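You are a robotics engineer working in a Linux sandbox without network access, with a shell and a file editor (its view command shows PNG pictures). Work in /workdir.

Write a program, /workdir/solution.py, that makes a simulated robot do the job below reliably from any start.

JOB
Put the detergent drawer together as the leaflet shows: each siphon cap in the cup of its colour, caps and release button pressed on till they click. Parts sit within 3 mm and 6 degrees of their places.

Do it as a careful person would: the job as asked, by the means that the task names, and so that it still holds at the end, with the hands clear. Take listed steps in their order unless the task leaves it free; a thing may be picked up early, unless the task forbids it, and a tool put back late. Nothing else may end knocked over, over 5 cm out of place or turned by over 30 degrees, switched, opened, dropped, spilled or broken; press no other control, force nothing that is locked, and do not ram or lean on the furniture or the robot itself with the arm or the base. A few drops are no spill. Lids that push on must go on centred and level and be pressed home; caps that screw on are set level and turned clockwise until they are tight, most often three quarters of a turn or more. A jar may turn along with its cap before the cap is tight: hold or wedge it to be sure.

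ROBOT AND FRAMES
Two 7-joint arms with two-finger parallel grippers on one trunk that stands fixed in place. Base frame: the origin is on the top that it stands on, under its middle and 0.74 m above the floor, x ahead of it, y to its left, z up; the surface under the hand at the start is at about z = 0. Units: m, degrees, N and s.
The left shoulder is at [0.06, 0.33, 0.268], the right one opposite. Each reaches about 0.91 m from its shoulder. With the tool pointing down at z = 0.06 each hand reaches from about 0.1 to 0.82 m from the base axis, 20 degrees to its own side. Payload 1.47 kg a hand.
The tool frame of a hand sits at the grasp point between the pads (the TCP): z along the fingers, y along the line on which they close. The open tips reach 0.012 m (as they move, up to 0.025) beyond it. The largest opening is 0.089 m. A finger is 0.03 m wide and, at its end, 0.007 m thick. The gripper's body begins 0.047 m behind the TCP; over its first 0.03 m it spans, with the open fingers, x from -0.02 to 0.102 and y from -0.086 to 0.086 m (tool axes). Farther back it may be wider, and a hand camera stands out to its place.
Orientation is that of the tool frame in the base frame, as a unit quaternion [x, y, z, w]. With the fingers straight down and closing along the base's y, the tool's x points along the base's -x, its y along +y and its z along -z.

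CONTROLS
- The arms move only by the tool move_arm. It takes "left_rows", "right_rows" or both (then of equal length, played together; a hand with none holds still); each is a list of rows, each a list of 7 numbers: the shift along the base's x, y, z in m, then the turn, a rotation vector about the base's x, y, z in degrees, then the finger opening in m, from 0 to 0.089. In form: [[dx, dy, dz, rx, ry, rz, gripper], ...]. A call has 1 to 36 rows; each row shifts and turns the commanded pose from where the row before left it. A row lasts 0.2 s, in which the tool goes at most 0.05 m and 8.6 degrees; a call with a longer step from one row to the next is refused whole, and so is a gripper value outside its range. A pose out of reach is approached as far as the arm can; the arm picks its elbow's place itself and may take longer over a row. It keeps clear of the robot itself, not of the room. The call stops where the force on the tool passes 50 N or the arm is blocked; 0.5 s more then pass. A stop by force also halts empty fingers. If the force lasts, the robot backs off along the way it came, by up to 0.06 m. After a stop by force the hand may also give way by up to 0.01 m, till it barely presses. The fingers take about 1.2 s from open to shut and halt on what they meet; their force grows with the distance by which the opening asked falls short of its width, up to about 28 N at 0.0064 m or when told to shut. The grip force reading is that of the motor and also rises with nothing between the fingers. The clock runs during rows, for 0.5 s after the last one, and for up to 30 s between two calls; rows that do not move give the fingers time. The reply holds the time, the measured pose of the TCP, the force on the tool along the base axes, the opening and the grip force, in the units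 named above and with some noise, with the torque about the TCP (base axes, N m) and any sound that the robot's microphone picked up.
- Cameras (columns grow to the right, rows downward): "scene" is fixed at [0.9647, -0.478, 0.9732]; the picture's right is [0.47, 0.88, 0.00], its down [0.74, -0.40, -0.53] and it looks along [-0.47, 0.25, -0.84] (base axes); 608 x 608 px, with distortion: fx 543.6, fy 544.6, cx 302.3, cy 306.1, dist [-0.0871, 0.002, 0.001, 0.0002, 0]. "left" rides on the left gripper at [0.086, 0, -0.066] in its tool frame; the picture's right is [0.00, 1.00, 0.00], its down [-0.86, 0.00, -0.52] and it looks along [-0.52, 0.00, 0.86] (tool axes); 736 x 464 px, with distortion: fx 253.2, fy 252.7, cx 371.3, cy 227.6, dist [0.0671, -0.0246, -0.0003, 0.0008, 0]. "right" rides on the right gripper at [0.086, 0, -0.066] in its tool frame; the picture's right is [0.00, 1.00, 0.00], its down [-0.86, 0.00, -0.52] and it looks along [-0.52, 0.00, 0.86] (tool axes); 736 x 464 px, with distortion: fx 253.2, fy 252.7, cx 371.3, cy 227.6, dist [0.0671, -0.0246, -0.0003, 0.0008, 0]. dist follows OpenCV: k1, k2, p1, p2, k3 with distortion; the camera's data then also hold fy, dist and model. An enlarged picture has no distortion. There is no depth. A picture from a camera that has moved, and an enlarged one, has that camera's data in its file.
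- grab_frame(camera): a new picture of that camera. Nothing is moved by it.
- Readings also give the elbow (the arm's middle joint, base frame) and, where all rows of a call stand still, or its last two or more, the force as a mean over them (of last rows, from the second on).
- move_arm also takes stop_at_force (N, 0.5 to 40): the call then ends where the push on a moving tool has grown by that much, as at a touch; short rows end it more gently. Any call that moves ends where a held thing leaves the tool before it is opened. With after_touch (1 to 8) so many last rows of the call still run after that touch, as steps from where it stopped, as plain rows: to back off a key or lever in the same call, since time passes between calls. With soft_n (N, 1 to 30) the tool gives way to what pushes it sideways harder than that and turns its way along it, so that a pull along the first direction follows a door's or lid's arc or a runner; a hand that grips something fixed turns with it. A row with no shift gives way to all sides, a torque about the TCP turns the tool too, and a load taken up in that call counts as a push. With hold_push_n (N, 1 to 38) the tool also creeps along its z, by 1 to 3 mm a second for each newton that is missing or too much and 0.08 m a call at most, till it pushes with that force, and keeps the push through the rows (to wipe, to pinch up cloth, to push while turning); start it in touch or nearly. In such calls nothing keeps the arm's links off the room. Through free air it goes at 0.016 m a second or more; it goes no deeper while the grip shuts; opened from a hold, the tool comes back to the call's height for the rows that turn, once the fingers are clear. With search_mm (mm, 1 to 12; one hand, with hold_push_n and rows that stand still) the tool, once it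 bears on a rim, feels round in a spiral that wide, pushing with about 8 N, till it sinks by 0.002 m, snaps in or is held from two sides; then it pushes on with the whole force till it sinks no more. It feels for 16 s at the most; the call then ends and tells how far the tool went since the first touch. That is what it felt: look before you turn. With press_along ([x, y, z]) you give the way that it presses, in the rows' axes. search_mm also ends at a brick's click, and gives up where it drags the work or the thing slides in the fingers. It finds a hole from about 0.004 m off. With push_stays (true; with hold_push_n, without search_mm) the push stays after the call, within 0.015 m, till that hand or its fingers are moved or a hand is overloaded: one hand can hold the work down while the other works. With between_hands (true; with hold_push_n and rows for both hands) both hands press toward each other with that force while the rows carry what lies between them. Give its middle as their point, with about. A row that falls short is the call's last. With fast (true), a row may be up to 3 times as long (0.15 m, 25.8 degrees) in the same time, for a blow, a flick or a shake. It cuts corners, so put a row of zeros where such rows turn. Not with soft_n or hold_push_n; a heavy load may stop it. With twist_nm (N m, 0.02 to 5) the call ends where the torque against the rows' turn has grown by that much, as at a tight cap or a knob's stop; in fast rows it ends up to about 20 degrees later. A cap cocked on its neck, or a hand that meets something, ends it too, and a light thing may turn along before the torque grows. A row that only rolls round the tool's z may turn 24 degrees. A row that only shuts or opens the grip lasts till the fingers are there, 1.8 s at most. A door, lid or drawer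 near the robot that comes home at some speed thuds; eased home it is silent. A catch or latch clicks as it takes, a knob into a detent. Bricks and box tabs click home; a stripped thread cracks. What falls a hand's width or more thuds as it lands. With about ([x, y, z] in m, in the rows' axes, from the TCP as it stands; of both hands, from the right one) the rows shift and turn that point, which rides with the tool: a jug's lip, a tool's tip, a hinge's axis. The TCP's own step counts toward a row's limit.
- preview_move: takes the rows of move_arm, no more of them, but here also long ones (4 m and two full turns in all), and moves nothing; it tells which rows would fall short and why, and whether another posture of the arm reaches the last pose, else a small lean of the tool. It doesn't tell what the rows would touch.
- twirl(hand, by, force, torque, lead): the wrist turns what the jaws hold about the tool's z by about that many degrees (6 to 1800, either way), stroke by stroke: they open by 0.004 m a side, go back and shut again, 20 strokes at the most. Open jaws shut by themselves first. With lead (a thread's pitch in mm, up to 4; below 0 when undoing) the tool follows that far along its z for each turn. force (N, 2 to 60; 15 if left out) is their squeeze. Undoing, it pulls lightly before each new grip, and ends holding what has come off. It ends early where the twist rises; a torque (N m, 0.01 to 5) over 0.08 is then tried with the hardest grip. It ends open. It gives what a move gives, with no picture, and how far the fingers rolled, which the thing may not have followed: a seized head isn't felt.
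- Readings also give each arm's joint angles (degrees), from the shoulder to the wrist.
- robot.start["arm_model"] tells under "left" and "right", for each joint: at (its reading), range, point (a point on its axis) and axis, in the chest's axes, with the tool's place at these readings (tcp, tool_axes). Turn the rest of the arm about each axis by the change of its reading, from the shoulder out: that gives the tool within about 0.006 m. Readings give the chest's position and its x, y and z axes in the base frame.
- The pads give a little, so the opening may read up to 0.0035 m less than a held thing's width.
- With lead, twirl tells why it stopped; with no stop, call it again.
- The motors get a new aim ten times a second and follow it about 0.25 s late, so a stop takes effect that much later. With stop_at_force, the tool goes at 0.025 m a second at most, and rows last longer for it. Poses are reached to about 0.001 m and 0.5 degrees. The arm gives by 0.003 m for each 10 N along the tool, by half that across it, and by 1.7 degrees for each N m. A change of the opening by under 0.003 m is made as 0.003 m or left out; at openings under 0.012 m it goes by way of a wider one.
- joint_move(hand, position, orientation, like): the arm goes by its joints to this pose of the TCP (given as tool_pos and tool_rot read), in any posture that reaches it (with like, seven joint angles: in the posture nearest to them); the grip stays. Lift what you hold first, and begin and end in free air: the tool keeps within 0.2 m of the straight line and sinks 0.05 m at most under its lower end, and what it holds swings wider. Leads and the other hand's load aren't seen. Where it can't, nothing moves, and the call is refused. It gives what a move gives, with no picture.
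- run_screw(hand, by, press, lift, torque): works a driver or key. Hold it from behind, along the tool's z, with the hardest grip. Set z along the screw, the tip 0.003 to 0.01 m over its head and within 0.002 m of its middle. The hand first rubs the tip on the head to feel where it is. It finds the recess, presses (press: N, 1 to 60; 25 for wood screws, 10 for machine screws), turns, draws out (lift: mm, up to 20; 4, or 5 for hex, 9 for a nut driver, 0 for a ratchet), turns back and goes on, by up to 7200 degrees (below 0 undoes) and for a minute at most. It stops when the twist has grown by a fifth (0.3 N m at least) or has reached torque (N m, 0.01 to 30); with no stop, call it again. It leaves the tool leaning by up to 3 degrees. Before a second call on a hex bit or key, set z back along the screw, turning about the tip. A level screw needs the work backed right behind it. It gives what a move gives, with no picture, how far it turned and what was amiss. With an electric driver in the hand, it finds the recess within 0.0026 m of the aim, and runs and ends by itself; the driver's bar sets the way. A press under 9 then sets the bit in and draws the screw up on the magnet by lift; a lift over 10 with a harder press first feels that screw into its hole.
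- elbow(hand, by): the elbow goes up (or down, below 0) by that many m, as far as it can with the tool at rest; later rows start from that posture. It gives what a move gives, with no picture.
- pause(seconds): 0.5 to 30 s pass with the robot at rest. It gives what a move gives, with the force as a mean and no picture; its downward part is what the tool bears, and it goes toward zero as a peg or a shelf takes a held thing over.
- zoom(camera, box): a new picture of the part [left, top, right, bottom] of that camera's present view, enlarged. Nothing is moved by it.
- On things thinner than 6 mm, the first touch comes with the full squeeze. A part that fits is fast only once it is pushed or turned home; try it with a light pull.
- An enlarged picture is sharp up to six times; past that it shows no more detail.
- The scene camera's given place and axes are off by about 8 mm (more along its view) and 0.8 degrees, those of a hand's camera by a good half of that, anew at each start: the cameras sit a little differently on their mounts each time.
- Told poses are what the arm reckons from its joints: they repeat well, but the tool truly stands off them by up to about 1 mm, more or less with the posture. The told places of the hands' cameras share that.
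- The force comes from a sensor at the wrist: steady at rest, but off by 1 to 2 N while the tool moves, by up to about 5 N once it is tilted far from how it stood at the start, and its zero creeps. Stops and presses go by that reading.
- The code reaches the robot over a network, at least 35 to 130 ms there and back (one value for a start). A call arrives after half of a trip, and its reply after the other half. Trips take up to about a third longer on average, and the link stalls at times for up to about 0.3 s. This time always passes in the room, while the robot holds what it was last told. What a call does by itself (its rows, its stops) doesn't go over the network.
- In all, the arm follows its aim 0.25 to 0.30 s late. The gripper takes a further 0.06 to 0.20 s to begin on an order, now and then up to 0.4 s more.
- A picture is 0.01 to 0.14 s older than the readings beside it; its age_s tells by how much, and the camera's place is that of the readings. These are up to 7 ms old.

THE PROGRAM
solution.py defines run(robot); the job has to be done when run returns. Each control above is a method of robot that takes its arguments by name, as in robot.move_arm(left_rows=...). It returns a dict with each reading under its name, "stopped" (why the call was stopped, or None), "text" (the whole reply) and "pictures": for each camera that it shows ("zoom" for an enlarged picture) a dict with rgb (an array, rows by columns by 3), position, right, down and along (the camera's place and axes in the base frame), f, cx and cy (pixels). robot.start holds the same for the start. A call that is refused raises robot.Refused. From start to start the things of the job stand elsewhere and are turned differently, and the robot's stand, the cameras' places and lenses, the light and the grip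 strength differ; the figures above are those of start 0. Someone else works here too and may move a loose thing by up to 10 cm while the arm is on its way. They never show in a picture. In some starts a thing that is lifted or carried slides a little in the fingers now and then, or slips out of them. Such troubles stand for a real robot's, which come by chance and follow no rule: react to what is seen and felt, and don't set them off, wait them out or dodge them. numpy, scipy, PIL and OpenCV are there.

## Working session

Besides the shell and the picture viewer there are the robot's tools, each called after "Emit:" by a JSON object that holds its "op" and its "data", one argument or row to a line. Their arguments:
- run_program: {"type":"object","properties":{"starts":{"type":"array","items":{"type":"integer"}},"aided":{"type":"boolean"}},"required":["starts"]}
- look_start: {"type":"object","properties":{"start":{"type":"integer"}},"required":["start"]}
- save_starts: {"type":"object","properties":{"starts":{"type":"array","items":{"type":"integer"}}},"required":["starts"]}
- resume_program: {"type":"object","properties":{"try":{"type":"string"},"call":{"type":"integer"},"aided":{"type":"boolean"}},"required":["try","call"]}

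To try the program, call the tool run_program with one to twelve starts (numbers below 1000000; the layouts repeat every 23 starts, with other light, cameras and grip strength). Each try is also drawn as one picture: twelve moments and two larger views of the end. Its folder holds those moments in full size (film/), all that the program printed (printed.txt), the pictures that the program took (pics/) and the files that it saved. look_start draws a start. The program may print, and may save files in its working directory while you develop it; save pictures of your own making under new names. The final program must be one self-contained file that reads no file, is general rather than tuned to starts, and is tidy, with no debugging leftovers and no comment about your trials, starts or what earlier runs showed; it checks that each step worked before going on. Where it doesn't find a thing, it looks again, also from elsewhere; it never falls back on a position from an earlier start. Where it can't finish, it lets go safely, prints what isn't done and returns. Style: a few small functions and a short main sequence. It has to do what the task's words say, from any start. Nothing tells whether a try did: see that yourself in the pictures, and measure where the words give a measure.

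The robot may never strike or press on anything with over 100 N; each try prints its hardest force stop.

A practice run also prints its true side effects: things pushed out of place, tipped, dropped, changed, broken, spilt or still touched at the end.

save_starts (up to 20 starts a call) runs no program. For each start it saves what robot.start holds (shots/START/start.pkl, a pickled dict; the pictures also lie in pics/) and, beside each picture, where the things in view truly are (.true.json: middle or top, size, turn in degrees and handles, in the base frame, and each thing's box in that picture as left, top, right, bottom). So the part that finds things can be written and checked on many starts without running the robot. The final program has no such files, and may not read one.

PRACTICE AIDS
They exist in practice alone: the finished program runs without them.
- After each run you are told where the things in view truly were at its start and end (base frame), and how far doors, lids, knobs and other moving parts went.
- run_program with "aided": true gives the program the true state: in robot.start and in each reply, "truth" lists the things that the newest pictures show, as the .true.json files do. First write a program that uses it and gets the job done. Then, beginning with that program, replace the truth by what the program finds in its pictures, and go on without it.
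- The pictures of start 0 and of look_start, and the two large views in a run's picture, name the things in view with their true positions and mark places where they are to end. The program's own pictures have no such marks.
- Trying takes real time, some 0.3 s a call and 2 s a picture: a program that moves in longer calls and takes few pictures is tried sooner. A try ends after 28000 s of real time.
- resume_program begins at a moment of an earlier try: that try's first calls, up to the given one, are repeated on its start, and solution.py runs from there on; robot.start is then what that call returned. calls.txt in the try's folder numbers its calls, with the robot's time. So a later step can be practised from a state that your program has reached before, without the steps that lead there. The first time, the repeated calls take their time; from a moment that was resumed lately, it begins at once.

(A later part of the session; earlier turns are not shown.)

```bash
cd /workdir && cat src/c_vision.py
```

```text
# ---------------------------------------------------------------- seeing

# Colours are the logarithms of red and blue over green. HUES gives each strong colour's hue and least saturation.
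TABLE_TINT, BROWN, ASIDE = np.array([[.19, -.22], [2.25, -2.6], [.76, .65]])
HUES = {'blue': (137, .3), 'green': (-142, .35), 'red': (-2, .6), 'orange': (-63, .75)}
ON_TABLE = np.array([5, 5, .5, .3, .3, 6])
LEAFLET_LEAN = pose(turn=-30 * X)
LEAFLET = as_boxes([(-210, 210, 0, 150, 0, 305)])
WALL = as_boxes([(-2000, 2000, 300, 900, 0, 2000)])
Fit = namedtuple('Fit', 'T quality evidence')


class View:
    """An undistorted picture with its camera's pose. Its colours are taken relative to the table's."""

    def __init__(self, picture, mount, cast):
        self.told = pose(1000 * np.asarray(picture['position']))
        self.told[:3, :3] = np.transpose([picture['right'], picture['down'], picture['along']])
        self.T = self.told @ mount
        self.focal, self.middle = picture['f'], np.array([picture['cx'], picture['cy']])
        self.rgb = cv2.GaussianBlur(picture['rgb'].astype('f4'), (0, 0), .8)
        self.size = np.array(self.rgb.shape[1::-1])
        self.chroma = np.log((self.rgb[..., ::2] + 4) / (self.rgb[..., 1:2] + 4))
        self.cast, self.colours = cast, {}
        self.clear = np.ones(self.size[::-1], bool)

    def leave_out(self, solids):
        self.clear &= ~self.outline(solids)

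    def project(self, points):
        local = carry(inv(self.T), points)
        return self.focal * local[..., :2] / np.maximum(local[..., 2:], 5) + self.middle

    def on_level(self, pixel, height):
        """Where the pixel's ray comes down to that height."""
        ray = self.T[:3, :3] @ [*(pixel - self.middle) / self.focal, 1]
        return self.T[:3, 3] + ray * (height - self.T[2, 3]) / min(ray[2], -1e-3)

    def scale(self, point):
        return self.focal / max(5, carry(inv(self.T), point)[0, 2])

    def sample(self, image, pixels):
        """The image's values at the pixels; 0 beyond its border."""
        x, y = np.moveaxis(np.clip(np.rint(pixels), 0, self.size - 1).astype(int), -1, 0)
        return image[y, x] * (abs(pixels - self.size / 2) < self.size / 2 - 2).all(-1)

    def outline(self, solids):
        """The pixels that convex solids cover."""
        mask = np.zeros(self.size[::-1], 'u1')
        for points in solids:
            if carry(inv(self.T), points)[:, 2].max() > 20:
                cv2.fillConvexPoly(mask, cv2.convexHull(self.project(points).astype('i4')), 1)
        return mask > 0

    def shows(self, colour):
        """How far each pixel has a colour, from 0 to 1."""
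        if colour not in self.colours:
            chroma, lit = np.float32(self.chroma - self.cast), self.rgb.max(2)
            if colour == 'table':
                share = (lit > 30) & (abs(chroma @ BROWN - 1.2) < .55) & (abs(chroma @ ASIDE) < .065)
            elif colour == 'white':
                share = np.clip(1.25 - chroma @ BROWN / .7, 0, 1) * ((lit > 50) & (chroma @ BROWN > -.9) & (abs(chroma @ ASIDE) < .12))
            else:
                hue, least = HUES[colour]
                along = chroma @ pose(turn=hue * Z)[:2, 0]
                share = (lit > 25) & (along > least) & (along > .88 * norm(chroma))
            self.colours[colour] = np.float32(share)
        return self.colours[colour]

    def spots(self, colour):
        """The places of the patches of a colour, each with a vote that grows with the bare table round it."""
        _, labels, stats, middles = cv2.connectedComponentsWithStats(np.uint8((self.shows(colour) > .5) & self.clear))
        for label in np.flatnonzero(stats[1:, 4] > 12) + 1:
            place = self.on_level(middles[label], 18)
            if (700 if colour == 'white' else 80) < stats[label, 4] / self.scale(place) ** 2 < 40000 and norm(place[:2]) < 1150:
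                near, far = (cv2.dilate(np.uint8(labels == label), np.ones((k, k))) for k in (7, 13))
                border = (far > near) & self.clear
                yield [*place, .1 + self.shows('table')[border].sum() / (border.sum() + 20)]


def colour_cast(views):
    """A camera's colour cast, from the table's brown in its views."""
    chroma = np.vstack([view.chroma[view.clear & (view.rgb[..., 1] > 40)][::11] for view in views])
    chroma = chroma[(abs(chroma @ ASIDE) < .12) & (abs(chroma @ BROWN - 1.2) < 1)]
    brown = chroma[np.argsort(chroma @ BROWN)][int(.7 * len(chroma)):int(.95 * len(chroma))].mean(0)
    for _ in range(3):
        brown = np.average(chroma, 0, np.exp(-(norm(chroma - brown) / .05) ** 2) + 1e-12)
    return brown - TABLE_TINT


def likely_spots(views, colour):
    """The places where the views show patches of a colour, with their votes, the likeliest first."""
    spots = np.array([spot for view in views for spot in view.spots(colour)]).reshape(-1, 4)
    while len(spots):
        near = norm(spots[:, None, :2] - spots[:, :2]) < 40
        group = near[(near @ spots[:, 3]).argmax()]
        yield np.average(spots[group, :3], 0, spots[group, 3]), spots[group, 3].sum()
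        spots = spots[~group]


def anneal(score, first, scatters, count=500):
    """Looks for the best-scoring row: keeps the best few and scatters new ones round them, ever more narrowly."""
    rows = first
    for stage, scatter in enumerate(scatters):
        best = rows[np.argsort(-score(rows, stage))[:25]]
        rows = np.vstack([best, best[chance.integers(len(best), size=count)] + chance.normal(size=(count, len(scatter))) @ scatter])
    return rows[score(rows, len(scatters)).argmax()]


def find_leaflet(views):
    """The pose of the leaflet's foot: where a leaning white board with bare table round it fits all views."""
    along, up = np.linspace(-190, 190, 7), np.array([20, 70, 130])
    face = [(x, 0, z) for x in along for z in (6, 18, 110, 200, 280)] + [(s * x, 0, z) for s in (-1, 1) for x in (206, 196) for z in up]
    beside = [(s * x, 0, z) for s in (-1, 1) for x in (215, 228) for z in up]
    before = [(x, y, 0) for x in along for y in (-5, -16)]
    points = np.vstack([carry(LEAFLET_LEAN, np.array(face + beside)), before])
    weights = np.r_[np.ones(len(face)), np.full(len(beside), -2), np.full(len(before), -1.5)]
    signs = [(view.shows('white') - view.shows('table')) * view.clear for view in views]

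    def score(rows, stage):
        placed = carry(pose(rows * [1, 1, 0], rows * Z), points)
        return sum(view.sample(sign, view.project(placed)) for view, sign in zip(views, signs)) @ weights

    first = chance.uniform([0, -900, 0], [1000, 900, 360], (20000, 3))
    best = anneal(score, first, [np.diag([k, k, k / 3]) for k in (30, 20, 12, 8, 4, 2)], 1200)
    return pose(best * [1, 1, 0], best * Z)


def guesses(view, thing, spot, others):
    """The resting poses near a spot whose silhouettes best match the patch of the thing's colour."""
    shrink = min(1, np.clip(thing.radius, 20, 45) / thing.radius / view.scale(spot))
    known = view.outline([carry(other.T, solid) for other in others for solid in other.solids
                          if other.colour == thing.colour and other not in thing.riders])
    share = view.shows(thing.colour)
    contrast = np.tanh(8 * (share - cv2.blur(share, (int(5 / shrink) * 2 + 1,) * 2)))
    signs = (share - .5 + contrast / 2) * (view.clear & ~known)
    half = int(1.5 * thing.radius * view.scale(spot) * shrink) + 6
    span = half + int((thing.radius / 2 + 45) * view.scale(spot) * shrink)
    pixel = view.project(spot)[0]
    signs = cv2.resize(signs, None, fx=shrink, fy=shrink, interpolation=cv2.INTER_AREA)
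    signs = cv2.warpAffine(signs, np.c_[np.eye(2), span - ((pixel + .5) * shrink - .5)], (2 * span + 1,) * 2)
    found = []
    for rest, spin in itertools.product(thing.rests, spins(6 if thing.radius > 60 else 12)):
        centre = thing.centre(spin @ rest)
        T = pose(view.on_level(pixel, centre[2]) - centre) @ spin @ rest
        shape = np.zeros((2 * half + 1,) * 2, 'u1')
        for solid in thing.solids:
            hull = cv2.convexHull(np.int32(((view.project(carry(T, solid)) - pixel) * shrink + half) * 8))
            cv2.fillConvexPoly(shape, hull, 1, shift=3)
        outer, inner = cv2.dilate(shape, np.ones((7, 7))) - shape, shape - cv2.erode(shape, np.ones((7, 7)))
        match = cv2.matchTemplate(signs, np.float32(shape / shape.sum() + inner / inner.sum() - 2 * outer / outer.sum()) / 4, cv2.TM_CCORR)
        _, score, _, at = cv2.minMaxLoc(match)
        found.append((score, pose(view.on_level(pixel + (np.array(at) + half - span) / shrink, centre[2]) - centre) @ spin @ rest))
    found.sort(key=lambda entry: -entry[0])
    chosen = []
    for score, T in found:
        if score > max(.2, found[0][0] - .15) and len(chosen) < 12 and all(thing.apart(T, old) > .45 * thing.radius for old in chosen):
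            chosen.append(T)
    return chosen


class Edges:
    """A thing's edges as they should show in a view, and the picture's own edges across them."""

    def __init__(self, view, thing, T, others):
        self.view, self.thing, self.others = view, thing, others
        self.place(T)

    def place(self, T):
        view = self.view
        eye = view.T[:3, 3]
        points, tangents, normals, outline = self.thing.edges_seen(carry(inv(T), eye)[0])
        points = carry(T, points)
        shown = view.sample(view.clear, view.project(points))
        for other in self.others:
            back = inv(T @ inv(self.thing.T) @ other.T if other in self.thing.riders else other.T)
            shown &= ~hidden(carry(back, points), carry(back, eye)[0], other.cores).any(1)
        self.share = shown.mean()
        self.points = points[shown]
        self.pixels = view.project(self.points)
        stretch = view.project(self.points + tangents[shown] @ T[:3, :3].T) - self.pixels
        self.along, self.weights = unit(stretch), norm(stretch) * np.where(outline[shown], 1, .5)
        self.across = self.along[:, ::-1] * [1, -1]
        outward = view.project(self.points + normals[shown] @ T[:3, :3].T) - self.pixels
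        self.across *= np.where((outward * self.across).sum(1) < 0, -1, 1)[:, None]

    def slopes(self, about):
        """How far each point moves across its edge, in pixels, for a shift and a turn of the thing."""
        view = self.view
        depth = carry(inv(view.T), self.points)[:, 2:]
        slope = np.c_[view.focal * self.across, -((self.pixels - view.middle) * self.across).sum(1)] / depth @ view.T[:3, :3].T
        return np.c_[slope, np.radians(np.cross(self.points - about, slope))]

    def peaks(self, reach):
        """The strength and the exact offset of the picture's edges within reach pixels of each point."""
        offsets = np.arange(-reach - 4, reach + 5)
        line = self.pixels[:, None] + self.across[:, None] * offsets[:, None]

        def read(image, aside):
            return cv2.remap(image, np.float32(line + aside * self.along[:, None]), None, cv2.INTER_LINEAR, borderMode=cv2.BORDER_REPLICATE)

        colour = sum(read(self.view.rgb, aside) for aside in (-2, 0, 2)) / 3
        rise = norm(colour[:, 4:-2] - colour[:, 2:-4]) * 90 / (colour[:, 3:-3].max(2) + 40)
        before, here, after = rise[:, :-2], rise[:, 1:-1], rise[:, 2:]
        strength = np.clip((here - 1.5) / (here + 2), 0, 1) * (here >= before) * (here > after)
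        exact = offsets[4:-4] + np.clip((before - after) / np.minimum(2 * (before + after - 2 * here), -1e-6), -.5, .5)
        coloured = np.minimum(1, 2 * read(self.view.shows(self.thing.colour), 0))
        return strength * (.4 + .6 * np.maximum(coloured[:, 1:-7], coloured[:, 3:-5])), exact


def fit(view, thing, T, spread, others=(), axes=np.eye(3)):
    """Moves the thing's model from pose T onto the picture's edges.

    spread tells how far T may be off in shift and turn along the axes. The answer holds the pose, the share of the
    model's edges that was found, and the evidence: the length found, less the length missed.
    """
    start, about, state = T, thing.centre(T), np.zeros(6)
    basis = np.kron(np.eye(2), axes) * spread
    close = max(1.2, .3 * view.scale(about))
    edges = Edges(view, thing, T, others)
    for search in (1, .3, 0, 0, 0):
        if len(edges.points) < 15:
            return Fit(start, 0, -np.inf)
        J, weights = edges.slopes(thing.centre(T)) @ basis, edges.weights / edges.weights.sum()
        reach = int(np.clip(2.5 * search * norm(J).max(), 3 * close, 110))
        strength, offsets = edges.peaks(reach)
        rows = np.arange(len(J))
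        if search:
            widths = np.geomspace(max(close, reach / 9), close, 5)
            blurred = [np.minimum(1, 2.5 * w * cv2.GaussianBlur(np.float32(strength), (6 * int(w) + 3, 1), w)) for w in widths]
            scatters = [np.linalg.cholesky(inv(np.eye(6) * 4 + J.T * weights @ J / w ** 2)).T for w in widths[:-1]]

            def score(steps, stage):
                found = blurred[stage][rows, np.clip(np.rint(steps @ J.T) + reach, 0, 2 * reach).astype(int)]
                return found @ weights - .004 * ((state + steps) ** 2).sum(1)

            step = anneal(score, search * chance.normal(size=(1200, 6)) * chance.random((1200, 1)) ** .3, scatters, 300)
        else:
            nearest = (strength * np.exp(-(offsets / (2 * close)) ** 2)).argmax(1)
            strength, offsets, step = strength[rows, nearest], offsets[rows, nearest], np.zeros(6)
            for _ in range(4):
                trust = 200 / close ** 2 * weights * strength / (1 + (1.5 * (offsets - J @ step) / close) ** 2)
                step = np.linalg.solve(J.T * trust @ J + np.eye(6), J.T * trust @ offsets - state)
            quality = weights @ (np.minimum(1, 2 * strength) * (abs(offsets - J @ step) < close))
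        state += step
        T = moved(start, *(basis @ state).reshape(2, 3), about)
        edges.place(T)
    return Fit(T, quality * min(1, edges.share / .3), (2 * quality - 1) * edges.weights.sum() / view.scale(about))


def recognise(view, thing, spot, spread, others):
    """The fitted poses of the thing near a spot with their qualities, best first."""
    fits = [fit(view, thing, T, spread, others) for T in guesses(view, thing, spot, others)]
    return sorted(fits, key=lambda found: -found.evidence)
```

```bash
cd /workdir && cat src/d_scene.py
```

```text
# ---------------------------------------------------------------- knowing where things are

class Bench:
    """The table with its things, the arm that works there, and the ways of looking at them."""

    def __init__(self, robot):
        self.robot = robot
        self.arm, self.idle = Arm(robot, 'left'), Arm(robot, 'right')
        self.arm.other, self.idle.other = self.idle, self.arm
        self.drawer, self.block = make_drawer(), make_block()
        self.parts = make_parts(self.drawer)
        self.things = [self.drawer, self.block, *self.parts]
        self.leaflet, self.top, self.overview = None, None, []
        self.spread = np.array([8, 8, 5, 1, 1, 6])

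    def others(self, thing):
        return [other for other in self.things if other.known and other is not thing]

    def leaflet_solids(self):
        if self.leaflet is None:
            return []
        return [carry(self.leaflet, np.array([(x, y, z) for x in (-218, 218) for y, z in ((-6, 0), (150, 275), (215, 0))]))]

    def view(self, points=None, arm=None):
        """A hand camera's picture, enlarged to just hold the points."""
        arm = arm or self.arm
        lens = self.robot.start['pictures'][arm.side]
        size = np.array(lens['rgb'].shape[1::-1])
        middle, half = size / 2, size / 2
        if points is not None:
            local = carry(inv(arm.T @ CAMERA @ arm.mount), points)
            pixels = np.clip(1.02 * lens['f'] * local[:, :2] / np.maximum(local[:, 2:], 5) + [lens['cx'], lens['cy']], 0, size)
            half = size / 2 * np.clip(((np.ptp(pixels, axis=0) + 12) / size).max(), 1 / 6, 1)
            middle = np.clip((pixels.min(0) + pixels.max(0)) / 2, half, size - half)
        box = np.clip([middle - half, middle + half], 0, size).ravel().tolist()
        view = View(self.robot.zoom(camera=arm.side, box=box)['pictures']['zoom'], arm.mount, arm.cast)
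        arm.T = view.told @ inv(CAMERA)
        arm.bias = arm.T[:3, 3] - arm.told
        if arm.load:
            arm.load.T = arm.T @ arm.grip
        view.leave_out(arm.solids(.7)[:-3] + arm.other.solids(6) + self.leaflet_solids())
        return view

    def view_of(self, *things, margin=6):
        return self.view(np.vstack([carry(thing.T, corners(thing.outer + [0 * Z, [margin] * 3])) for thing in things]))

    def scene_view(self):
        size = self.robot.start['pictures']['scene']['rgb'].shape[1::-1]
        view = View(self.robot.zoom(camera='scene', box=[0, 0, *size])['pictures']['zoom'], np.eye(4), 0)
        view.leave_out(self.arm.solids(12) + self.idle.solids(12) + self.leaflet_solids())
        view.cast = colour_cast([view])
        return view

    def in_sight(self, tools, postures, spot):
        """Whether the camera, at each tool pose, has a free line to the spot."""
        arm, eyes = self.arm, (tools @ CAMERA)[:, :3, 3]
        line = spot + np.linspace(.1, .8, 8)[:, None] * (eyes - spot)[:, None]
        fixed, own = arm.fixed_balls(), arm.balls(arm.frames(postures))[:, arm.link < 4]
        gaps = [(norm(line[:, :, None] - fixed[:, :3]) - fixed[:, 3]).min((1, 2)),
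                (norm(line[:, :, None] - own[:, None]) - arm.radii[arm.link < 4]).min((1, 2)),
                *[ball_gap(carry(inv(T), line), 0, solid) for T, solid in arm.room]]
        return np.min(gaps, 0) > 20

    def has_view(self, spot):
        arm = self.arm
        x, y, depth = carry(inv(arm.T @ CAMERA), spot)[0]
        ray = (arm.T @ CAMERA)[:3, 3] - spot
        return (abs(x) < .9 * depth and -.65 * depth < y < .1 * depth and norm(ray) < 520 and ray[2] > .7 * norm(ray)
                and self.in_sight(arm.T[None], arm.q, spot)[0])

    def face(self, spot, distance, heading=None):
        """Points the hand at a spot from above; with a heading, so that the camera stands about on that side."""
        leans = np.vstack([pose()[None], *[spins(60) @ pose(turn=lean * X) @ inv(spins(60)) for lean in (20, 40)]])
        tools = (pose(spot) @ leans[:, None] @ spins(45) @ DOWN @ pose(-distance * Z)).reshape(-1, 4, 4)
        postures, cost = self.arm.reach(tools, self.arm.boxes())
        side = unit((tools @ CAMERA)[:, :2, 3] - spot[:2])
        cost += 4 * (1 + tools[:, 2, 2]) + np.where(self.in_sight(tools, postures, spot), 0, 5)
        if heading is not None:
            cost -= 1.5 * (side - tools[:, :2, 0] * -1) @ pose(turn=heading * Z)[:2, 0]
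        cost[carry(tools, corners(self.arm.boxes()))[..., 2].min(1) < HEADROOM] = np.inf
        if np.isinf(cost.min()):
            raise Setback('no view of that place')
        self.arm.travel(postures[cost.argmin()])

    def heading(self):
        return np.degrees(np.arctan2(self.arm.T[1, 0], self.arm.T[0, 0]))

    def survey(self):
        """Looks all round with both hands raised, and finds the leaflet and the side on which the work lies."""
        arms = self.arm, self.idle
        turns = [-115 * np.sign(arm.q[6]) * arm.signs[6] * Z * -1 for arm in arms]
        views = {arm: [] for arm in arms}
        for step in range(3):
            rows = {}
            for arm, turn in zip(arms, turns):
                rows.update(arm.rows(0 * Z, turn, 5) if step else arm.rows((450 - arm.T[2, 3]) * Z, 0 * Z, 5))
            reply = self.robot.move_arm(**rows)
            for arm in arms:
                arm.read(reply)
            for arm in arms:
                views[arm].append(self.view(arm=arm))
        for arm in arms:
            arm.cast = colour_cast(views[arm])
            for view in views[arm]:
                view.cast = arm.cast
        self.overview = [self.scene_view(), *views[self.arm], *views[self.idle]]
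        self.place_leaflet(self.overview)
        spots = [(*spot, vote) for colour in HUES for spot, vote in likely_spots(self.overview, colour)]
        if sum(y * vote for _, y, _, vote in spots) < 0:
            self.arm, self.idle = self.idle, self.arm
        self.park(np.array(spots))
        return views[self.arm]

    def place_leaflet(self, views):
        self.leaflet = find_leaflet(views)
        self.arm.room = self.idle.room = [(self.leaflet @ LEAFLET_LEAN, LEAFLET), (self.leaflet, WALL)]
        for view in self.overview:
            view.leave_out(self.leaflet_solids())

    def park(self, spots):
        """Draws the idle arm in over its own foot, turned away from the work."""
        idle = self.idle
        tools = pose(idle.base) @ spins(20) @ pose([230, 0, 380]) @ pose(turn=(180 * Z)) @ DOWN
        postures, cost = idle.reach(tools, idle.boxes() + [0 * Z, [30, 30, 30]])
        cost -= np.average(norm(tools[:, None, :2, 3] - spots[:, :2]), 1, spots[:, 3]) / 60
        idle.travel(postures[cost.argmin()])

    def calibrate(self):
        """Finds how the camera truly sits on the hand, from the drawer as it shows from four sides."""
        drawer, arm, start = self.drawer, self.arm, self.heading()
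        marks, sightings = corners(drawer.outer), []
        for heading in start + np.arange(1, 5) * 90:
            self.face(drawer.centre(), 170, heading)
            view = self.view_of(drawer, margin=18)
            found = fit(view, drawer, drawer.T, np.array([8, 8, 6, 2, 2, 3]))
            if found.quality < .7:
                drawer.known = False
                raise Setback('the drawer is not where it was')
            sightings.append((view.told, carry(inv(view.T) @ found.T, marks)))

        def errors(x):
            placed = carry(pose(x[6:9], x[9] * Z), marks)
            return np.concatenate([*[(carry(told @ pose(x[:3], x[3:6]), seen) - placed).ravel() for told, seen in sightings],
                                   x[:3] / 10, x[3:6], x[8:9] * 3])

        x = least_squares(errors, [0] * 6 + [*drawer.T[:2, 3], 0, np.degrees(np.arctan2(drawer.T[1, 0], drawer.T[0, 0]))]).x
        drawer.known = abs(errors(x)[:-7]).max() < 3
        if not drawer.known:
            raise Setback('the views of the drawer disagree')
        arm.mount, self.spread = pose(x[:3], x[3:6]), ON_TABLE
        drawer.seen_at(pose(x[6:9], x[9] * Z))

    def identify(self, things, spot):
        """Tries which of the things lies at a spot, and how. Returns that thing, if any, and whether its pose is beyond doubt."""
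        reach = max(thing.radius for thing in things) + 15
        view = self.view(spot + CORNERS * [reach, reach, 15] * .8)
        fits = [(found, thing) for thing in things for found in recognise(view, thing, spot, self.spread, self.others(thing))]
        best, thing = max(fits, key=lambda entry: entry[0].evidence, default=(None, None))
        if best is None or best.quality < .62:
            return None, False
        thing.seen_at(best.T)
        rivals = [found.evidence for found, other in fits if other is not thing or thing.apart(found.T, best.T) > thing.radius / 3]
        return thing, best.evidence > max(rivals, default=0) + 10

    def explained(self, spot, colour):
        """Whether a patch of colour belongs to a known thing or lies behind the leaflet."""
        return carry(inv(self.leaflet), spot)[0, 1] > 260 or any(
            ball_gap(carry(inv(thing.T), spot), 0, thing.outer) < 20 for thing in self.others(None) if thing.colour == colour)

    def find(self, things):
        """Finds those of the things that are not known: at their last places, by the overview, then by looking round."""
        for lap in range(6):
            for colour in dict.fromkeys(thing.colour for thing in things):
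                last = [thing.centre() * [1, 1, 0] + 18 * Z for thing in things if thing.colour == colour and thing.T is not None and not lap]
                spots = [spot for spot, _ in likely_spots(self.overview, colour) if not self.explained(spot, colour)]
                for spot in (last + spots)[:5 + 2 * lap]:
                    missing = [thing for thing in things if thing.colour == colour and not thing.known]
                    if missing and not self.explained(spot, colour):
                        try:
                            if lap > 1 or not self.has_view(spot):
                                self.face(spot, 260, self.heading() + 90 if lap > 1 else None)
                            self.identify(missing, spot)
                        except Setback:
                            continue
            if all(thing.known for thing in things):
                return
            self.look_round(next(thing for thing in things if not thing.known), lap)
        raise Setback('not found: ' + ', '.join(thing.name for thing in things if not thing.known))

    def look_round(self, thing, lap):
        """Takes a new overview, from over the thing's last place at first, and from farther off in later laps."""
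        middle = np.append(self.arm.base[:2] / 2 + [280, 0], 0) if thing.T is None else thing.centre() * [1, 1, 0]
        self.overview = []
        for turn in (0, 180):
            heading = self.heading() + turn + 60 * lap
            self.face(middle + (lap > 1) * 150 * pose(turn=heading * Z)[:3, 0], 330, heading)
            self.overview.append(self.view())
        self.overview.append(self.scene_view())

    def look(self, thing):
        """Makes sure of a thing's pose from close by, from other sides too while it is in doubt."""
        for turn in (0, 90, 90):
            if turn:
                self.face(thing.centre(), 110, self.heading() + turn)
            seen, sure = self.identify([thing], thing.centre())
            if not seen:
                thing.known = False
                raise Setback(f'the {thing.name} is not where it was')
            if sure:
                return

    def track(self, thing, view=None, spread=None):
        """Corrects a known thing's pose by a picture. Tells whether it was seen there."""
        found = fit(view or self.view_of(thing), thing, thing.T, self.spread * .6 if spread is None else spread, self.others(thing))
        if found.quality > .62:
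            thing.seen_at(found.T)
        return found.quality > .62

    def track_load(self, view):
        """Measures how the part sits in the fingers."""
        arm, part = self.arm, self.arm.load
        for spread in ([1, .7, 2, 1, 2, 1], [5, 1.5, 6, 3, 10, 3], [10, 2, 10, 4, 25, 4]):
            found = fit(view, part, part.T, np.array(spread), self.others(part), arm.T[:3, :3])
            if found.quality > .7:
                part.T, arm.grip = found.T, inv(arm.T) @ found.T
                return
        raise Setback(f'the {part.name} is not seen in the fingers')

    def take_stock(self):
        """Gets to know the leaflet, the camera and the places of all things."""
        views = self.survey()
        for _ in range(4):
            self.find([self.drawer])
            try:
                self.calibrate()
                break
            except Setback as setback:
                print(setback)
        for view in views:
            view.T = view.told @ self.arm.mount
        self.find(self.parts)
        divider, flap = self.parts[:2]
        self.block.seen_at(flap.T @ pose([0, 22 * np.sign(carry(inv(flap.T), divider.centre())[0, 1]), -8]))
        flap.riders = [self.block]
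        places = [thing.centre() for thing in self.things] + [self.leaflet[:3, 3], self.arm.base, 0 * Z]
        self.top = ConvexHull(np.array(places)[:, :2]).equations
```

```bash
cd /workdir && cat src/e_plan.py src/f_job.py
```

```text
# ---------------------------------------------------------------- planning

PLAY = 8
REGRASP = 2
Grasp = namedtuple('Grasp', 'tool width cost')


def grasps_of(part):
    """The ways to hold a part: the tool's poses in the part's frame, the widths, and costs for a poor hold."""
    found = []
    for axis, box in part.handles:
        middle, half = as_boxes([box])[0]
        width, face = 2 * half[axis], np.where(np.arange(3) == axis, 0, half)
        patch = np.unique(np.array(list(itertools.product(np.linspace(-.93, .93, 14), repeat=3))) * face, axis=0)
        upright = pose(turn=[-90 * Z, 0 * Z, 90 * X][axis]) @ spins(180)[:, None] @ spins(15, Y)
        turns, depth, aside = (np.array(column) for column in zip(*itertools.product(
            upright.reshape(-1, 4, 4), (3, 5, 8, 11, 14, 17), (-12, 0, 12))))
        tip = fingertip(width)
        tools = turns @ pose(np.c_[aside, 0 * depth, depth - tip - abs(turns[:, :3, 2]) @ face])
        local = carry(inv(tools), patch)
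        area = ((abs(local[..., 0]) < 15.5) & (abs(local[..., 2] - tip + 19) < 18.5)).mean(1) * 4 * face[face > 0].prod()
        tools = pose(middle) @ tools
        free = box_gap(hand_boxes(width, min(89, width + PLAY)), tools, part.boxes) > .25
        found += [Grasp(tool, width, 12 / np.sqrt(a) + abs(x) / 40) for tool, a, x in zip(tools[free], area[free], aside[free]) if a > 9]
    return Grasp(*map(np.array, zip(*found)))


class Planner:
    """Weighs the ways to bring one part to its seat. All costs are infinite for what cannot be done."""

    def __init__(self, bench, part):
        self.bench, self.part, self.grasps = bench, part, grasps_of(part)
        self.twins = part.twins[::15] if len(part.twins) > 2 else part.twins
        self.onward = self.direct = self.stand_cost = None

    def lean_cost(self, tools, boxes):
        """The cost of the tool's lean, on a bare table."""
        lean = np.degrees(np.arccos(np.clip(-tools[:, 2, 2], -1, 1)))
        lowest = (tools[:, None, 2, :3] * boxes[:, 0] - abs(tools[:, None, 2, :3]) * boxes[:, 1]).sum(2).min(1) + tools[:, 2, 3]
        return np.where((lean < 66) & (lowest > .6), (lean / 45) ** 2 + lean / 60 + (90 * tools[:, 2, 1]) ** 2 / 100, np.inf)

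    def crowd_cost(self, tools, boxes):
        """The cost of coming near the other things."""
        gap = np.full(len(tools), 50.)
        for other in self.bench.others(self.part):
            local = inv(other.T) @ tools
            near = np.flatnonzero(box_gap(boxes, local, other.outer) < 12) if norm(local[:, :3, 3]).min() < 350 else []
            if len(near):
                gap[near] = np.minimum(gap[near], box_gap(boxes, local[near], other.boxes))
        return np.where(gap > .8, 1 / np.maximum(gap, .8), np.inf)

    def place_cost(self, tools, boxes):
        cost = self.lean_cost(tools, boxes)
        live = np.isfinite(cost)
        if live.any():
            cost[live] += self.crowd_cost(tools[live], boxes)
        return cost

    def by_width(self, cost_of, tools, which):
        """A cost for the tool poses of the grasps numbered in which, each with the hand opened for that grasp."""
        cost, widths = np.empty(len(tools)), self.grasps.width[which]
        for width in np.unique(widths):
            cost[widths == width] = cost_of(tools[widths == width], hand_boxes(width, min(89, width + PLAY)))
        return cost

    def reach(self, tools, boxes, under=45):
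        return self.bench.arm.reach(tools, boxes, HEADROOM + under - tools[:, 2, 3].clip(max=HEADROOM + under - 1))

    def reach_cost(self, tools, boxes):
        """The cost of the arm's posture; nearly equal poses are worked out only once."""
        keys = np.round(tools[:, :3].reshape(len(tools), -1) / ([.1, .1, .1, 25] * 3))
        _, first, back = np.unique(keys, axis=0, return_index=True, return_inverse=True)
        return self.reach(tools[first], boxes)[1][back.ravel()]

    def release_heights(self, tools, boxes):
        """For tool poses that seat the part: how high over them the fingers have room to let go, and the cost."""
        heights = np.arange(0, self.part.drop + 1, 3)
        cost = np.array([self.place_cost(raised(tools, height), boxes) + height / 8 for height in heights])
        return heights[cost.argmin(0)], cost.min(0) + 2 * self.lean_cost(raised(tools, 50), boxes)

    def pairs(self, T, cost):
        """The tool poses of the grasps with a finite cost, for all twins of the part's pose T; and the grasps' numbers."""
        which = np.flatnonzero(np.isfinite(cost))
        return (T @ self.twins[:, None] @ self.grasps.tool[which]).reshape(-1, 4, 4), np.tile(which, len(self.twins))

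    def look_ahead(self):
        """Works out what it costs to seat the part from each grasp on, directly or by way of set-downs."""
        grasps, part, every = self.grasps, self.part, np.arange(len(self.grasps.cost))
        steep = -grasps.tool[:, 2, 2] > (.99 if part.stands[0][2, 2] > .99 else .7)
        tools, which = self.pairs(part.home(), np.where(steep, 0, np.inf))
        cost = self.by_width(lambda *args: self.release_heights(*args)[1], tools, which)
        live = np.isfinite(cost)
        if live.any():
            cost[live] += self.by_width(self.reach_cost, raised(tools[live], 9), which[live])
        self.direct = np.full(len(every), np.inf)
        np.minimum.at(self.direct, which, cost)
        ease = np.array([self.by_width(self.lean_cost, stand @ grasps.tool, every) for stand in part.stands])
        self.onward = self.direct
        for _ in range(4):
            self.stand_cost = (ease + grasps.cost + self.onward).min(1)
            self.onward = np.minimum(self.direct, (ease + self.stand_cost[:, None]).min(0) + REGRASP)
        self.next_stand = (ease + self.stand_cost[:, None]).argmin(0)

    def best_pick(self, T):
        """The best grasp on the part at pose T: its cost to the end, its number and the tool's pose."""
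        tools, which = self.pairs(T, self.onward)
        cost = self.by_width(self.lean_cost, tools, which) + (self.grasps.cost + self.onward)[which]
        best = np.inf, None, None
        order = np.argsort(cost)[:np.isfinite(cost).sum()]
        for chunk in (order[k:k + 150] for k in range(0, len(order), 150)):
            if cost[chunk[0]] + 1 > best[0]:
                break
            total = cost[chunk] + self.by_width(self.crowd_cost, tools[chunk], which[chunk])
            chunk, total = chunk[np.isfinite(total)], total[np.isfinite(total)]
            if len(chunk):
                total += self.by_width(self.reach_cost, tools[chunk], which[chunk])
                if total.min() < best[0]:
                    best = total.min(), which[chunk[total.argmin()]], tools[chunk[total.argmin()]]
        return best

    def best_seating(self):
        """For the part as it is held: the posture over the seat and the height at which to let go, or None."""
        arm, part = self.bench.arm, self.part
        tools = part.home() @ self.twins @ inv(arm.grip)
        boxes = hand_boxes(arm.width, arm.width + PLAY)
        heights, cost = self.release_heights(tools, boxes)
        postures, reach_cost = arm.reach(raised(tools, heights), arm.boxes(), HEADROOM - part.home()[2, 3] - heights)
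        best = (cost + reach_cost).argmin()
        return (postures[best], heights[best]) if np.isfinite(cost + reach_cost)[best] else None

    def free_spots(self):
        """A few roomy places on the table that lie well within the arm's reach."""
        bench = self.bench
        spots = np.array(list(itertools.product(range(0, 800, 25), range(-800, 800, 25), [0])), float)
        spots = spots[(spots[:, :2] @ bench.top[:, :2].T + bench.top[:, 2]).max(1) < 0]
        solids = [(other.T, other.outer) for other in bench.others(self.part)] + bench.arm.room
        room = np.min([ball_gap(carry(inv(T), spots[:, None] + 15 * Z), 0, boxes) for T, boxes in solids], 0)
        room = np.minimum(room, norm(spots) - 100)
        score = np.minimum(room, self.part.radius + 80) - np.maximum(0, abs(norm(spots - bench.arm.base) - 400) - 80) / 2
        score -= norm(spots - self.part.centre()) / 25
        for _ in range(8):
            best = score.argmax()
            yield spots[best]
            score[norm(spots - spots[best]) < 60] = -np.inf

    def best_set_down(self, number):
        """For the part as it is held: the posture over a place from which it can be taken well, and its pose there."""
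        arm, part, index = self.bench.arm, self.part, self.next_stand[number]
        stand = part.stands[index]
        stand = pose(-part.centre(stand) * [1, 1, 0]) @ stand
        best = np.inf, None, None
        for rank, spot in enumerate(self.free_spots()):
            poses = pose(spot) @ spins(30) @ stand
            tools = poses @ inv(arm.grip)
            boxes = np.vstack([hand_boxes(arm.width, min(89, arm.width + PLAY)), arm.boxes()[-1:]])
            postures, cost = arm.reach(tools, boxes, HEADROOM)
            cost += 5 * self.crowd_cost(tools, boxes + [0 * Z, [4, 4, 0]]) + rank / 5
            for k in np.argsort(cost)[:min(3, np.isfinite(cost).sum())]:
                total = cost[k] + min(self.best_pick(poses[k])[0], 99)
                if total < best[0]:
                    best = total, postures[k], poses[k]
                if best[0] < self.stand_cost[index] + 3.5:
                    return best[1:]
        if best[1] is None:
            raise Setback(f'no place to put the {part.name} down')
        return best[1:]


# ---------------------------------------------------------------- handling

TOUCH = 5
IN_PLACE = 2.3


def approach(bench, planner):
    """Brings the hand over the part and makes sure of the part's pose. Returns the grasp's number and the tool's pose."""
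    arm, part = bench.arm, planner.part
    for attempt in range(4):
        planner.look_ahead()
        cost, number, tool = planner.best_pick(part.T)
        if np.isinf(cost):
            raise Setback(f'no way to take the {part.name}')
        width, planned = planner.grasps.width[number], part.T
        postures, cost = planner.reach(tool[None], hand_boxes(width, min(89, width + PLAY)))
        if np.isinf(cost[0]):
            planner.grasps.cost[number] += 3
            continue
        arm.travel(postures[0])
        if arm.width < 60:
            arm.open_to(70)
        bench.look(part)
        if part.apart(planned, part.T) < 4:
            return number, part.twin(part.T, planned) @ inv(planned) @ tool
    raise Setback(f'the {part.name} does not stay where it was seen')


def pick_up(bench, planner):
    """Takes the part and lifts it. Returns the grasp's number."""
    arm, part = bench.arm, planner.part
    number, tool = approach(bench, planner)
    width, grip = planner.grasps.width[number], inv(tool) @ part.T
    planner.grasps.cost[number] += .2
    arm.open_to(width + PLAY)
    clear = carry(part.T, corners(part.outer))[:, 2].max() - carry(tool, corners(arm.boxes()[:2]))[:, 2].min() + 8
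    arm.move(raised(tool, clear), 100)
    before = part.T
    if not bench.track(part) or part.apart(before, part.T) > 4:
        part.known = False
        raise Setback(f'the {part.name} is not where it was')
    tool = part.twin(part.T, before) @ inv(grip)
    arm.move(raised(tool, clear))
    if not arm.move(tool, 25, stop_at_force=TOUCH) and norm(difference(arm.T, tool)[0]) > 2:
        raise Setback(f'the hand met something on its way to the {part.name}')
    arm.open_to(0)
    if not -4 < arm.width - width < 2.5 or arm.width < .6:
        raise Setback(f'the fingers missed the {part.name}')
    arm.load, arm.grip, part.riders = part, grip, []
    arm.move(raised(arm.T, 20), 40)
    arm.rise()
    bench.track_load(bench.view_of(part))
    return number


def let_go(arm):
    """Opens the fingers a little and draws them straight up."""
    arm.load = None
    arm.open_to(arm.width + PLAY)
    arm.move(raised(arm.T, 20), 50)
    arm.rise()


def set_down(bench, planner, number):
    """Puts the held part on a free place, so that it can be taken anew."""
    arm, part = bench.arm, planner.part
    posture, target = planner.best_set_down(number)
    arm.travel(posture)
    for height in (12, 4):
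        bench.track_load(bench.view_of(part))
        arm.move(raised(part.twin(target, part.T) @ inv(arm.grip), height), 80)
    arm.move(raised(arm.T, -6), 4, stop_at_force=3)
    let_go(arm)


def line_up(bench, part, height):
    """Holds the part exactly over its seat, by sight of both."""
    arm, drawer = bench.arm, bench.drawer
    for _ in range(4):
        before = drawer.T
        if not bench.track(drawer) or drawer.apart(before, drawer.T) > 6:
            drawer.known = False
            raise Setback('the drawer is not where it was')
        view = bench.view_of(part, *[part.host] * (part.host is not drawer))
        if part.host is not drawer:
            bench.track(part.host, view, np.array([1, 1, .2, .2, .2, 1]))
        bench.track_load(view)
        target = raised(part.twin(part.home(), part.T), height)
        if part.apart(part.T, target) < .6:
            break
        arm.move(target @ inv(arm.grip), 80)
    return target @ inv(arm.grip)


def insert(bench, part, posture, height):
    """Lowers the held part into its seat and lets go there."""
    arm = bench.arm
    arm.travel(posture)
    for miss in ([0, 0], [0, 0], [.6, 0], [-.6, 0], [0, .6], [0, -.6]):
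        above = line_up(bench, part, part.entry + 5)
        above = pose(arm.T[:3, :3] @ [*miss, 0] * [1, 1, 0]) @ above
        arm.move(above)
        seat = raised(above, height - part.entry - 5)
        if arm.move(raised(above, -11), 6, stop_at_force=TOUCH):
            arm.move(seat, 12, stop_at_force=TOUCH + 2)
        if arm.T[2, 3] - seat[2, 3] < (10 if part.clicks else 3):
            return let_go(arm)
        arm.move(raised(arm.T, above[2, 3] - arm.T[2, 3]), 40)
    raise Setback(f'the {part.name} does not go in')


def press(bench, planner, force):
    """Presses on the part's top with the shut fingertips. Tells whether that made a click."""
    arm, part = bench.arm, planner.part
    tops = np.array([carry(part.T, middle + half * Z)[0] for middle, half in as_boxes([box for _, box in part.handles])])
    top = tops[tops[:, 2].argmax()]
    tools = pose(top + fingertip(0) * Z) @ spins(15) @ DOWN
    boxes = hand_boxes(0, 0)
    postures, cost = planner.reach(tools, boxes)
    cost += planner.crowd_cost(raised(tools, part.home()[2, 3] - part.T[2, 3]), boxes)
    if np.isinf(cost.min()):
        raise Setback(f'no way to press the {part.name}')
    arm.travel(postures[cost.argmin()])
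    arm.open_to(0)
    tool = tools[cost.argmin()]
    arm.move(raised(tool, 6), 80)
    arm.move(raised(tool, part.home()[2, 3] - part.T[2, 3] - 16), 5, stop_at_force=force)
    clicked = 'click' in arm.text
    arm.move(raised(arm.T, 20), 50)
    arm.rise()
    return clicked


def misfit(bench, part):
    """How far the part is from its seat, as it shows beside the drawer."""
    if not bench.track(bench.drawer):
        bench.drawer.known = False
        raise Setback('the drawer is not where it was')
    if not bench.track(part, spread=np.array([1, 1, 3, 1.5, 1.5, 1.5])):
        part.known = False
        raise Setback(f'the {part.name} is not where it was put')
    return part.apart(part.T, part.home())


def fit_part(bench, part):
    """Works on one part till it is seen in its seat. Tells whether that came about."""
    arm, planner, number = bench.arm, Planner(bench, part), None
    for _ in range(14):
        try:
            bench.find([bench.drawer, part])
            if not arm.load and norm(part.centre() - part.centre(part.home())) < 12:
                if part.clicks or misfit(bench, part) > IN_PLACE:
                    press(bench, planner, 40 if part.clicks else 10)
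                if misfit(bench, part) < IN_PLACE:
                    bench.drawer.riders.append(part)
                    return True
            if not arm.load:
                number = pick_up(bench, planner)
            seating = planner.best_seating() if planner.direct[number] < planner.onward[number] + .5 else None
            if seating:
                insert(bench, part, *seating)
            else:
                set_down(bench, planner, number)
        except Setback as setback:
            print(f'{part.name}: {setback}')
            recover(bench, part)
    return False


def recover(bench, part):
    """Gets the hand clear after a setback, and gives up a part that is no longer in the fingers."""
    arm = bench.arm
    if arm.load and arm.width < .6 or not arm.load:
        arm.load, part.known = None, False
        arm.open_to(arm.width + PLAY)
    arm.rise()


def run(robot):
    bench = Bench(robot)
    bench.take_stock()
    for part in bench.parts:
        if not fit_part(bench, part):
            print('not done:', part.name)
            break
    bench.arm.move(raised(bench.arm.T, 80))
```

```bash
cd /workdir && cat tmp/survey_script.py; cat tmp/layouts.py; cat tmp/t1.py; cat tmp/mont.py; ls tmp runs shots
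```

```text
import sys; sys.path.insert(0,'/workdir')
import numpy as np, pickle, time
def run(robot):
    r=robot.start; out=[]; H=('left','right'); t0=time.time()
    def shoot(c):
        h,w=robot.start['pictures'][c]['rgb'].shape[:2]
        p=robot.zoom(camera=c,box=[0,0,w,h])['pictures']['zoom']; p['cam']=c; p['read']={k:v for k,v in r.items() if k not in('pictures','text','truth')}; out.append(p)
    r=robot.move_arm(**{h+'_rows':[[0,0,(0.45-r[h+'_tool_pos'][2])/5,0,0,0,0.089]]*5 for h in H})
    shoot('scene')
    s={h:-np.sign(r[h+'_joint angles'][6])*(1 if h=='left' else -1) for h in H}
    for k in range(3):
        if k: r=robot.move_arm(**{h+'_rows':[[0,0,0,0,0,float(s[h]*23),0.089]]*5 for h in H})
        for h in H: shoot(h)
        print(r['clock'],r['stopped'],[r[h+'_joint angles'] for h in H])
    pickle.dump(out,open('pics.pkl','wb')); print(time.time()-t0)
import json,os,pickle,numpy as np,cv2
def things(i):
    T={}
    for c in ['scene','left','right']:
        for t in json.load(open(f'shots/{i}/pics/000_{c}.true.json'))['things']: T[t['name']]=t
    return T
if __name__=='__main__':
    ids=[i for i in range(23) if os.path.exists(f'shots/{i}/start.pkl')]
    W=360
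    big=np.full((W*4,W*6,3),255,np.uint8)
    col={'detergent drawer':(0,0,0),'drawer divider':(128,128,128),'liquid flap':(0,128,255),'softener cup':(255,0,0),'bleach cup':(0,160,0),'cup cover':(200,0,200),'drawer front':(0,200,200),'blue siphon cap':(255,0,0),'green siphon cap':(0,160,0),'release button':(0,0,255),'leaflet':(180,180,0)}
    names=set()
        T=things(i); names|=set(T)
        d=pickle.load(open(f'shots/{i}/start.pkl','rb'))
        im=np.full((W,W,3),255,np.uint8)
        px=lambda p:(int(W/2-p[1]*220),int(W-70-p[0]*220))
        for n,t in T.items():
            s=list(t['size']); 
            if t['tilt']>45: s=[s[2],s[0]]
            a=np.radians(t['yaw']);R=np.array([[np.cos(a),-np.sin(a)],[np.sin(a),np.cos(a)]])
            P=[px(np.array(t['centre'][:2])+R@[sx*s[0]/2,sy*s[1]/2]) for sx,sy in[(-1,-1),(1,-1),(1,1),(-1,1)]]
            cv2.polylines(im,[np.array(P)],True,col.get(n,(90,90,90)),1)
            if n=='detergent drawer': cv2.line(im,px(t['centre']),px(np.array(t['centre'][:2])+R@[.1,0]),(0,0,0))
        for h in['left','right']:
            cv2.circle(im,px(d['arm_model'][h]['point'][0]),13,(0,0,0),1); cv2.drawMarker(im,px(d[h+'_tool_pos']),(0,0,0),0,8)
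        cv2.circle(im,px([0,0]),9,(0,0,0),-1)
        cv2.putText(im,str(i),(5,20),0,.7,(0,0,0)); cv2.rectangle(im,(0,0),(W-1,W-1),(200,200,200))
        big[W*(k//6):W*(k//6+1),W*(k%6):W*(k%6+1)]=im
        print(i,len(T),d['left_tool_pos'],d['right_tool_pos'],d['arm_model']['left']['point'][0],d['chest position'],T['detergent drawer']['foot_top_z'],T['leaflet']['centre'],T['leaflet']['yaw'])
    cv2.imwrite('tmp/layouts.png',big); print(names)
    for n in names: print(n,set(tuple(things(i)[n]['size'])+(things(i)[n]['tilt'],) for i in ids if n in things(i)))
import sys,pickle,glob,time; sys.path[:0]=['/workdir','/workdir/tmp']
from sol import *; from layouts import things; from mont import mont
np.set_printoptions(precision=2,suppress=True,linewidth=200)
def robot_screens(read,cam=None):
    out=[];ball=unit(np.vstack([CORNERS,np.eye(3),-np.eye(3)]))*1.2
    B=[b for r,p in MAST for b in beads(r,p)]
    for h in('left','right'):
        sk=Skeleton(h);F=sk.frames(read[h+'_joint angles']);B+=list(np.c_[sk.balls(F)[0],sk.radii])
        out+=[carry(F[0,8],corners(b[None]+[[0,0,0],[3,3,3]])) for b in hand_boxes(89,89)[:None if h!=cam else -4]]
    return out+[np.array(b[:3])+(b[3]+6)*ball for b in B]
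def survey(f):
    P=pickle.load(open(f,'rb'));V=[]
    for p in P: v=View(p,np.eye(4),robot_screens(p['read'],p['cam']));v.cam=p['cam'];v.pic=p;V.append(v)
    for c in('left','right','scene'):
        k=colour_cast([v for v in V if v.cam==c])
        for v in V:
            if v.cam==c: v.cast=k
    return V
COL={'table':(120,80,40),'white':(255,255,255),'blue':(0,0,255),'green':(0,200,0),'red':(255,0,0),'orange':(255,140,0)}
def classes(v):
    im=np.zeros(v.rgb.shape,'u1')
    for c,k in COL.items(): im[v.shows(c)>.5]=k
    im[~v.clear]=im[~v.clear]//3+np.array([60,0,60],'u1');return im

NAMES={'detergent drawer':'drawer','drawer divider':'divider','liquid flap':'flap','softener cup':'blue cup','bleach cup':'green cup','cup cover':'cover','drawer front':'front','blue siphon cap':'blue cap','green siphon cap':'green cap','release button':'button','leaflet':'leaflet','slotted block':'block'}
def true_pose(n,t,P):
    c=np.array(t['centre'])*1000;R=pose(turn=t['yaw']*Z)
    if n=='leaflet': return pose(c*[1,1,0])@R
    if n=='flap': R=R@pose(turn=90*Z)
    if t['tilt']>45: R=R@pose(turn=180*Z)@pose(turn=90*Y)
    return pose(c)@R@pose(-P[n].middle)
def truth(i,P):
    out={}
    for k in (i%23,i%23+23,i%23+46):
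        try: T=things(k)
        except FileNotFoundError: continue
        for n,t in T.items(): out[NAMES[n]]=true_pose(NAMES[n],t,P)
    if i%23==6: out['button']=true_pose('button',dict(centre=[.082,.614,.009],yaw=150,tilt=90),P)
    return out
FILES=[f for f in sorted(glob.glob('runs/0[01]*/pics.pkl')) if f[5:8] in('009','010')]
def allparts(): return {p.name:p for p in make_parts()+[make_drawer(),make_block()]}
if __name__=='__main__':
    P=allparts()
    for f in FILES:
        i=int(f.split('start')[1].split('/')[0]);V=survey(f);t=time.time();L,q=find_leaflet(V);d=inv(truth(i,P)['leaflet'])@L
        print(i,[v.cast for v in V[:3]],d[:2,3],difference(np.eye(4),d)[1][2].round(1),round(q,2),round(time.time()-t,1))
import sys,pickle,numpy as np
from PIL import Image,ImageDraw
def mont(ims,out,cols=2,scale=1,labels=None):
    ims=[Image.fromarray(i) if isinstance(i,np.ndarray) else i for i in ims]
    w=int(max(i.width for i in ims)*scale);h=int(max(i.height for i in ims)*scale)
    M=Image.new('RGB',(w*cols,h*((len(ims)+cols-1)//cols)))
    for k,i in enumerate(ims):
        i=i.resize((int(i.width*scale),int(i.height*scale)),Image.LANCZOS) if scale!=1 else i.copy()
        if labels is not None: ImageDraw.Draw(i).text((4,4),str(labels[k]),fill=(255,255,0))
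        M.paste(i,(w*(k%cols),h*(k//cols)))
    M.save(out)
if __name__=='__main__':
    P=pickle.load(open(sys.argv[1],'rb')); idx=eval(sys.argv[2])
    mont([P[i]['rgb'] for i in idx],'tmp/v.png',int(sys.argv[3]) if len(sys.argv)>3 else 2,float(sys.argv[4]) if len(sys.argv)>4 else 1,list(idx))
runs:
003_start9
004_start9
005_start0
006_start9
008_start9
009_start0
009_start3
009_start6
010_start1
010_start10
010_start12
010_start14
010_start15
010_start19
010_start2
010_start21
010_start4
010_start5
010_start7
010_start8

shots:
0
1
10
11
12
14
15
16
17
18
19
2
20
21
22
23
24
25
29
3
33
36
4
43
46
5
59
6
7
8
9

tmp:
__pycache__
armfit.py
cm.py
col.py
dims.py
dims2.py
dims3.py
drviews.pkl
grid.py
kin.py
kin0.py
layouts.png
layouts.py
links.txt
m0.png
m1.png
m2.png
m3.png
mont.py
survey_script.py
t1.py
t2.py
t3.py
t4.py
v.png
v1.png
v2.png
vcore.py
```

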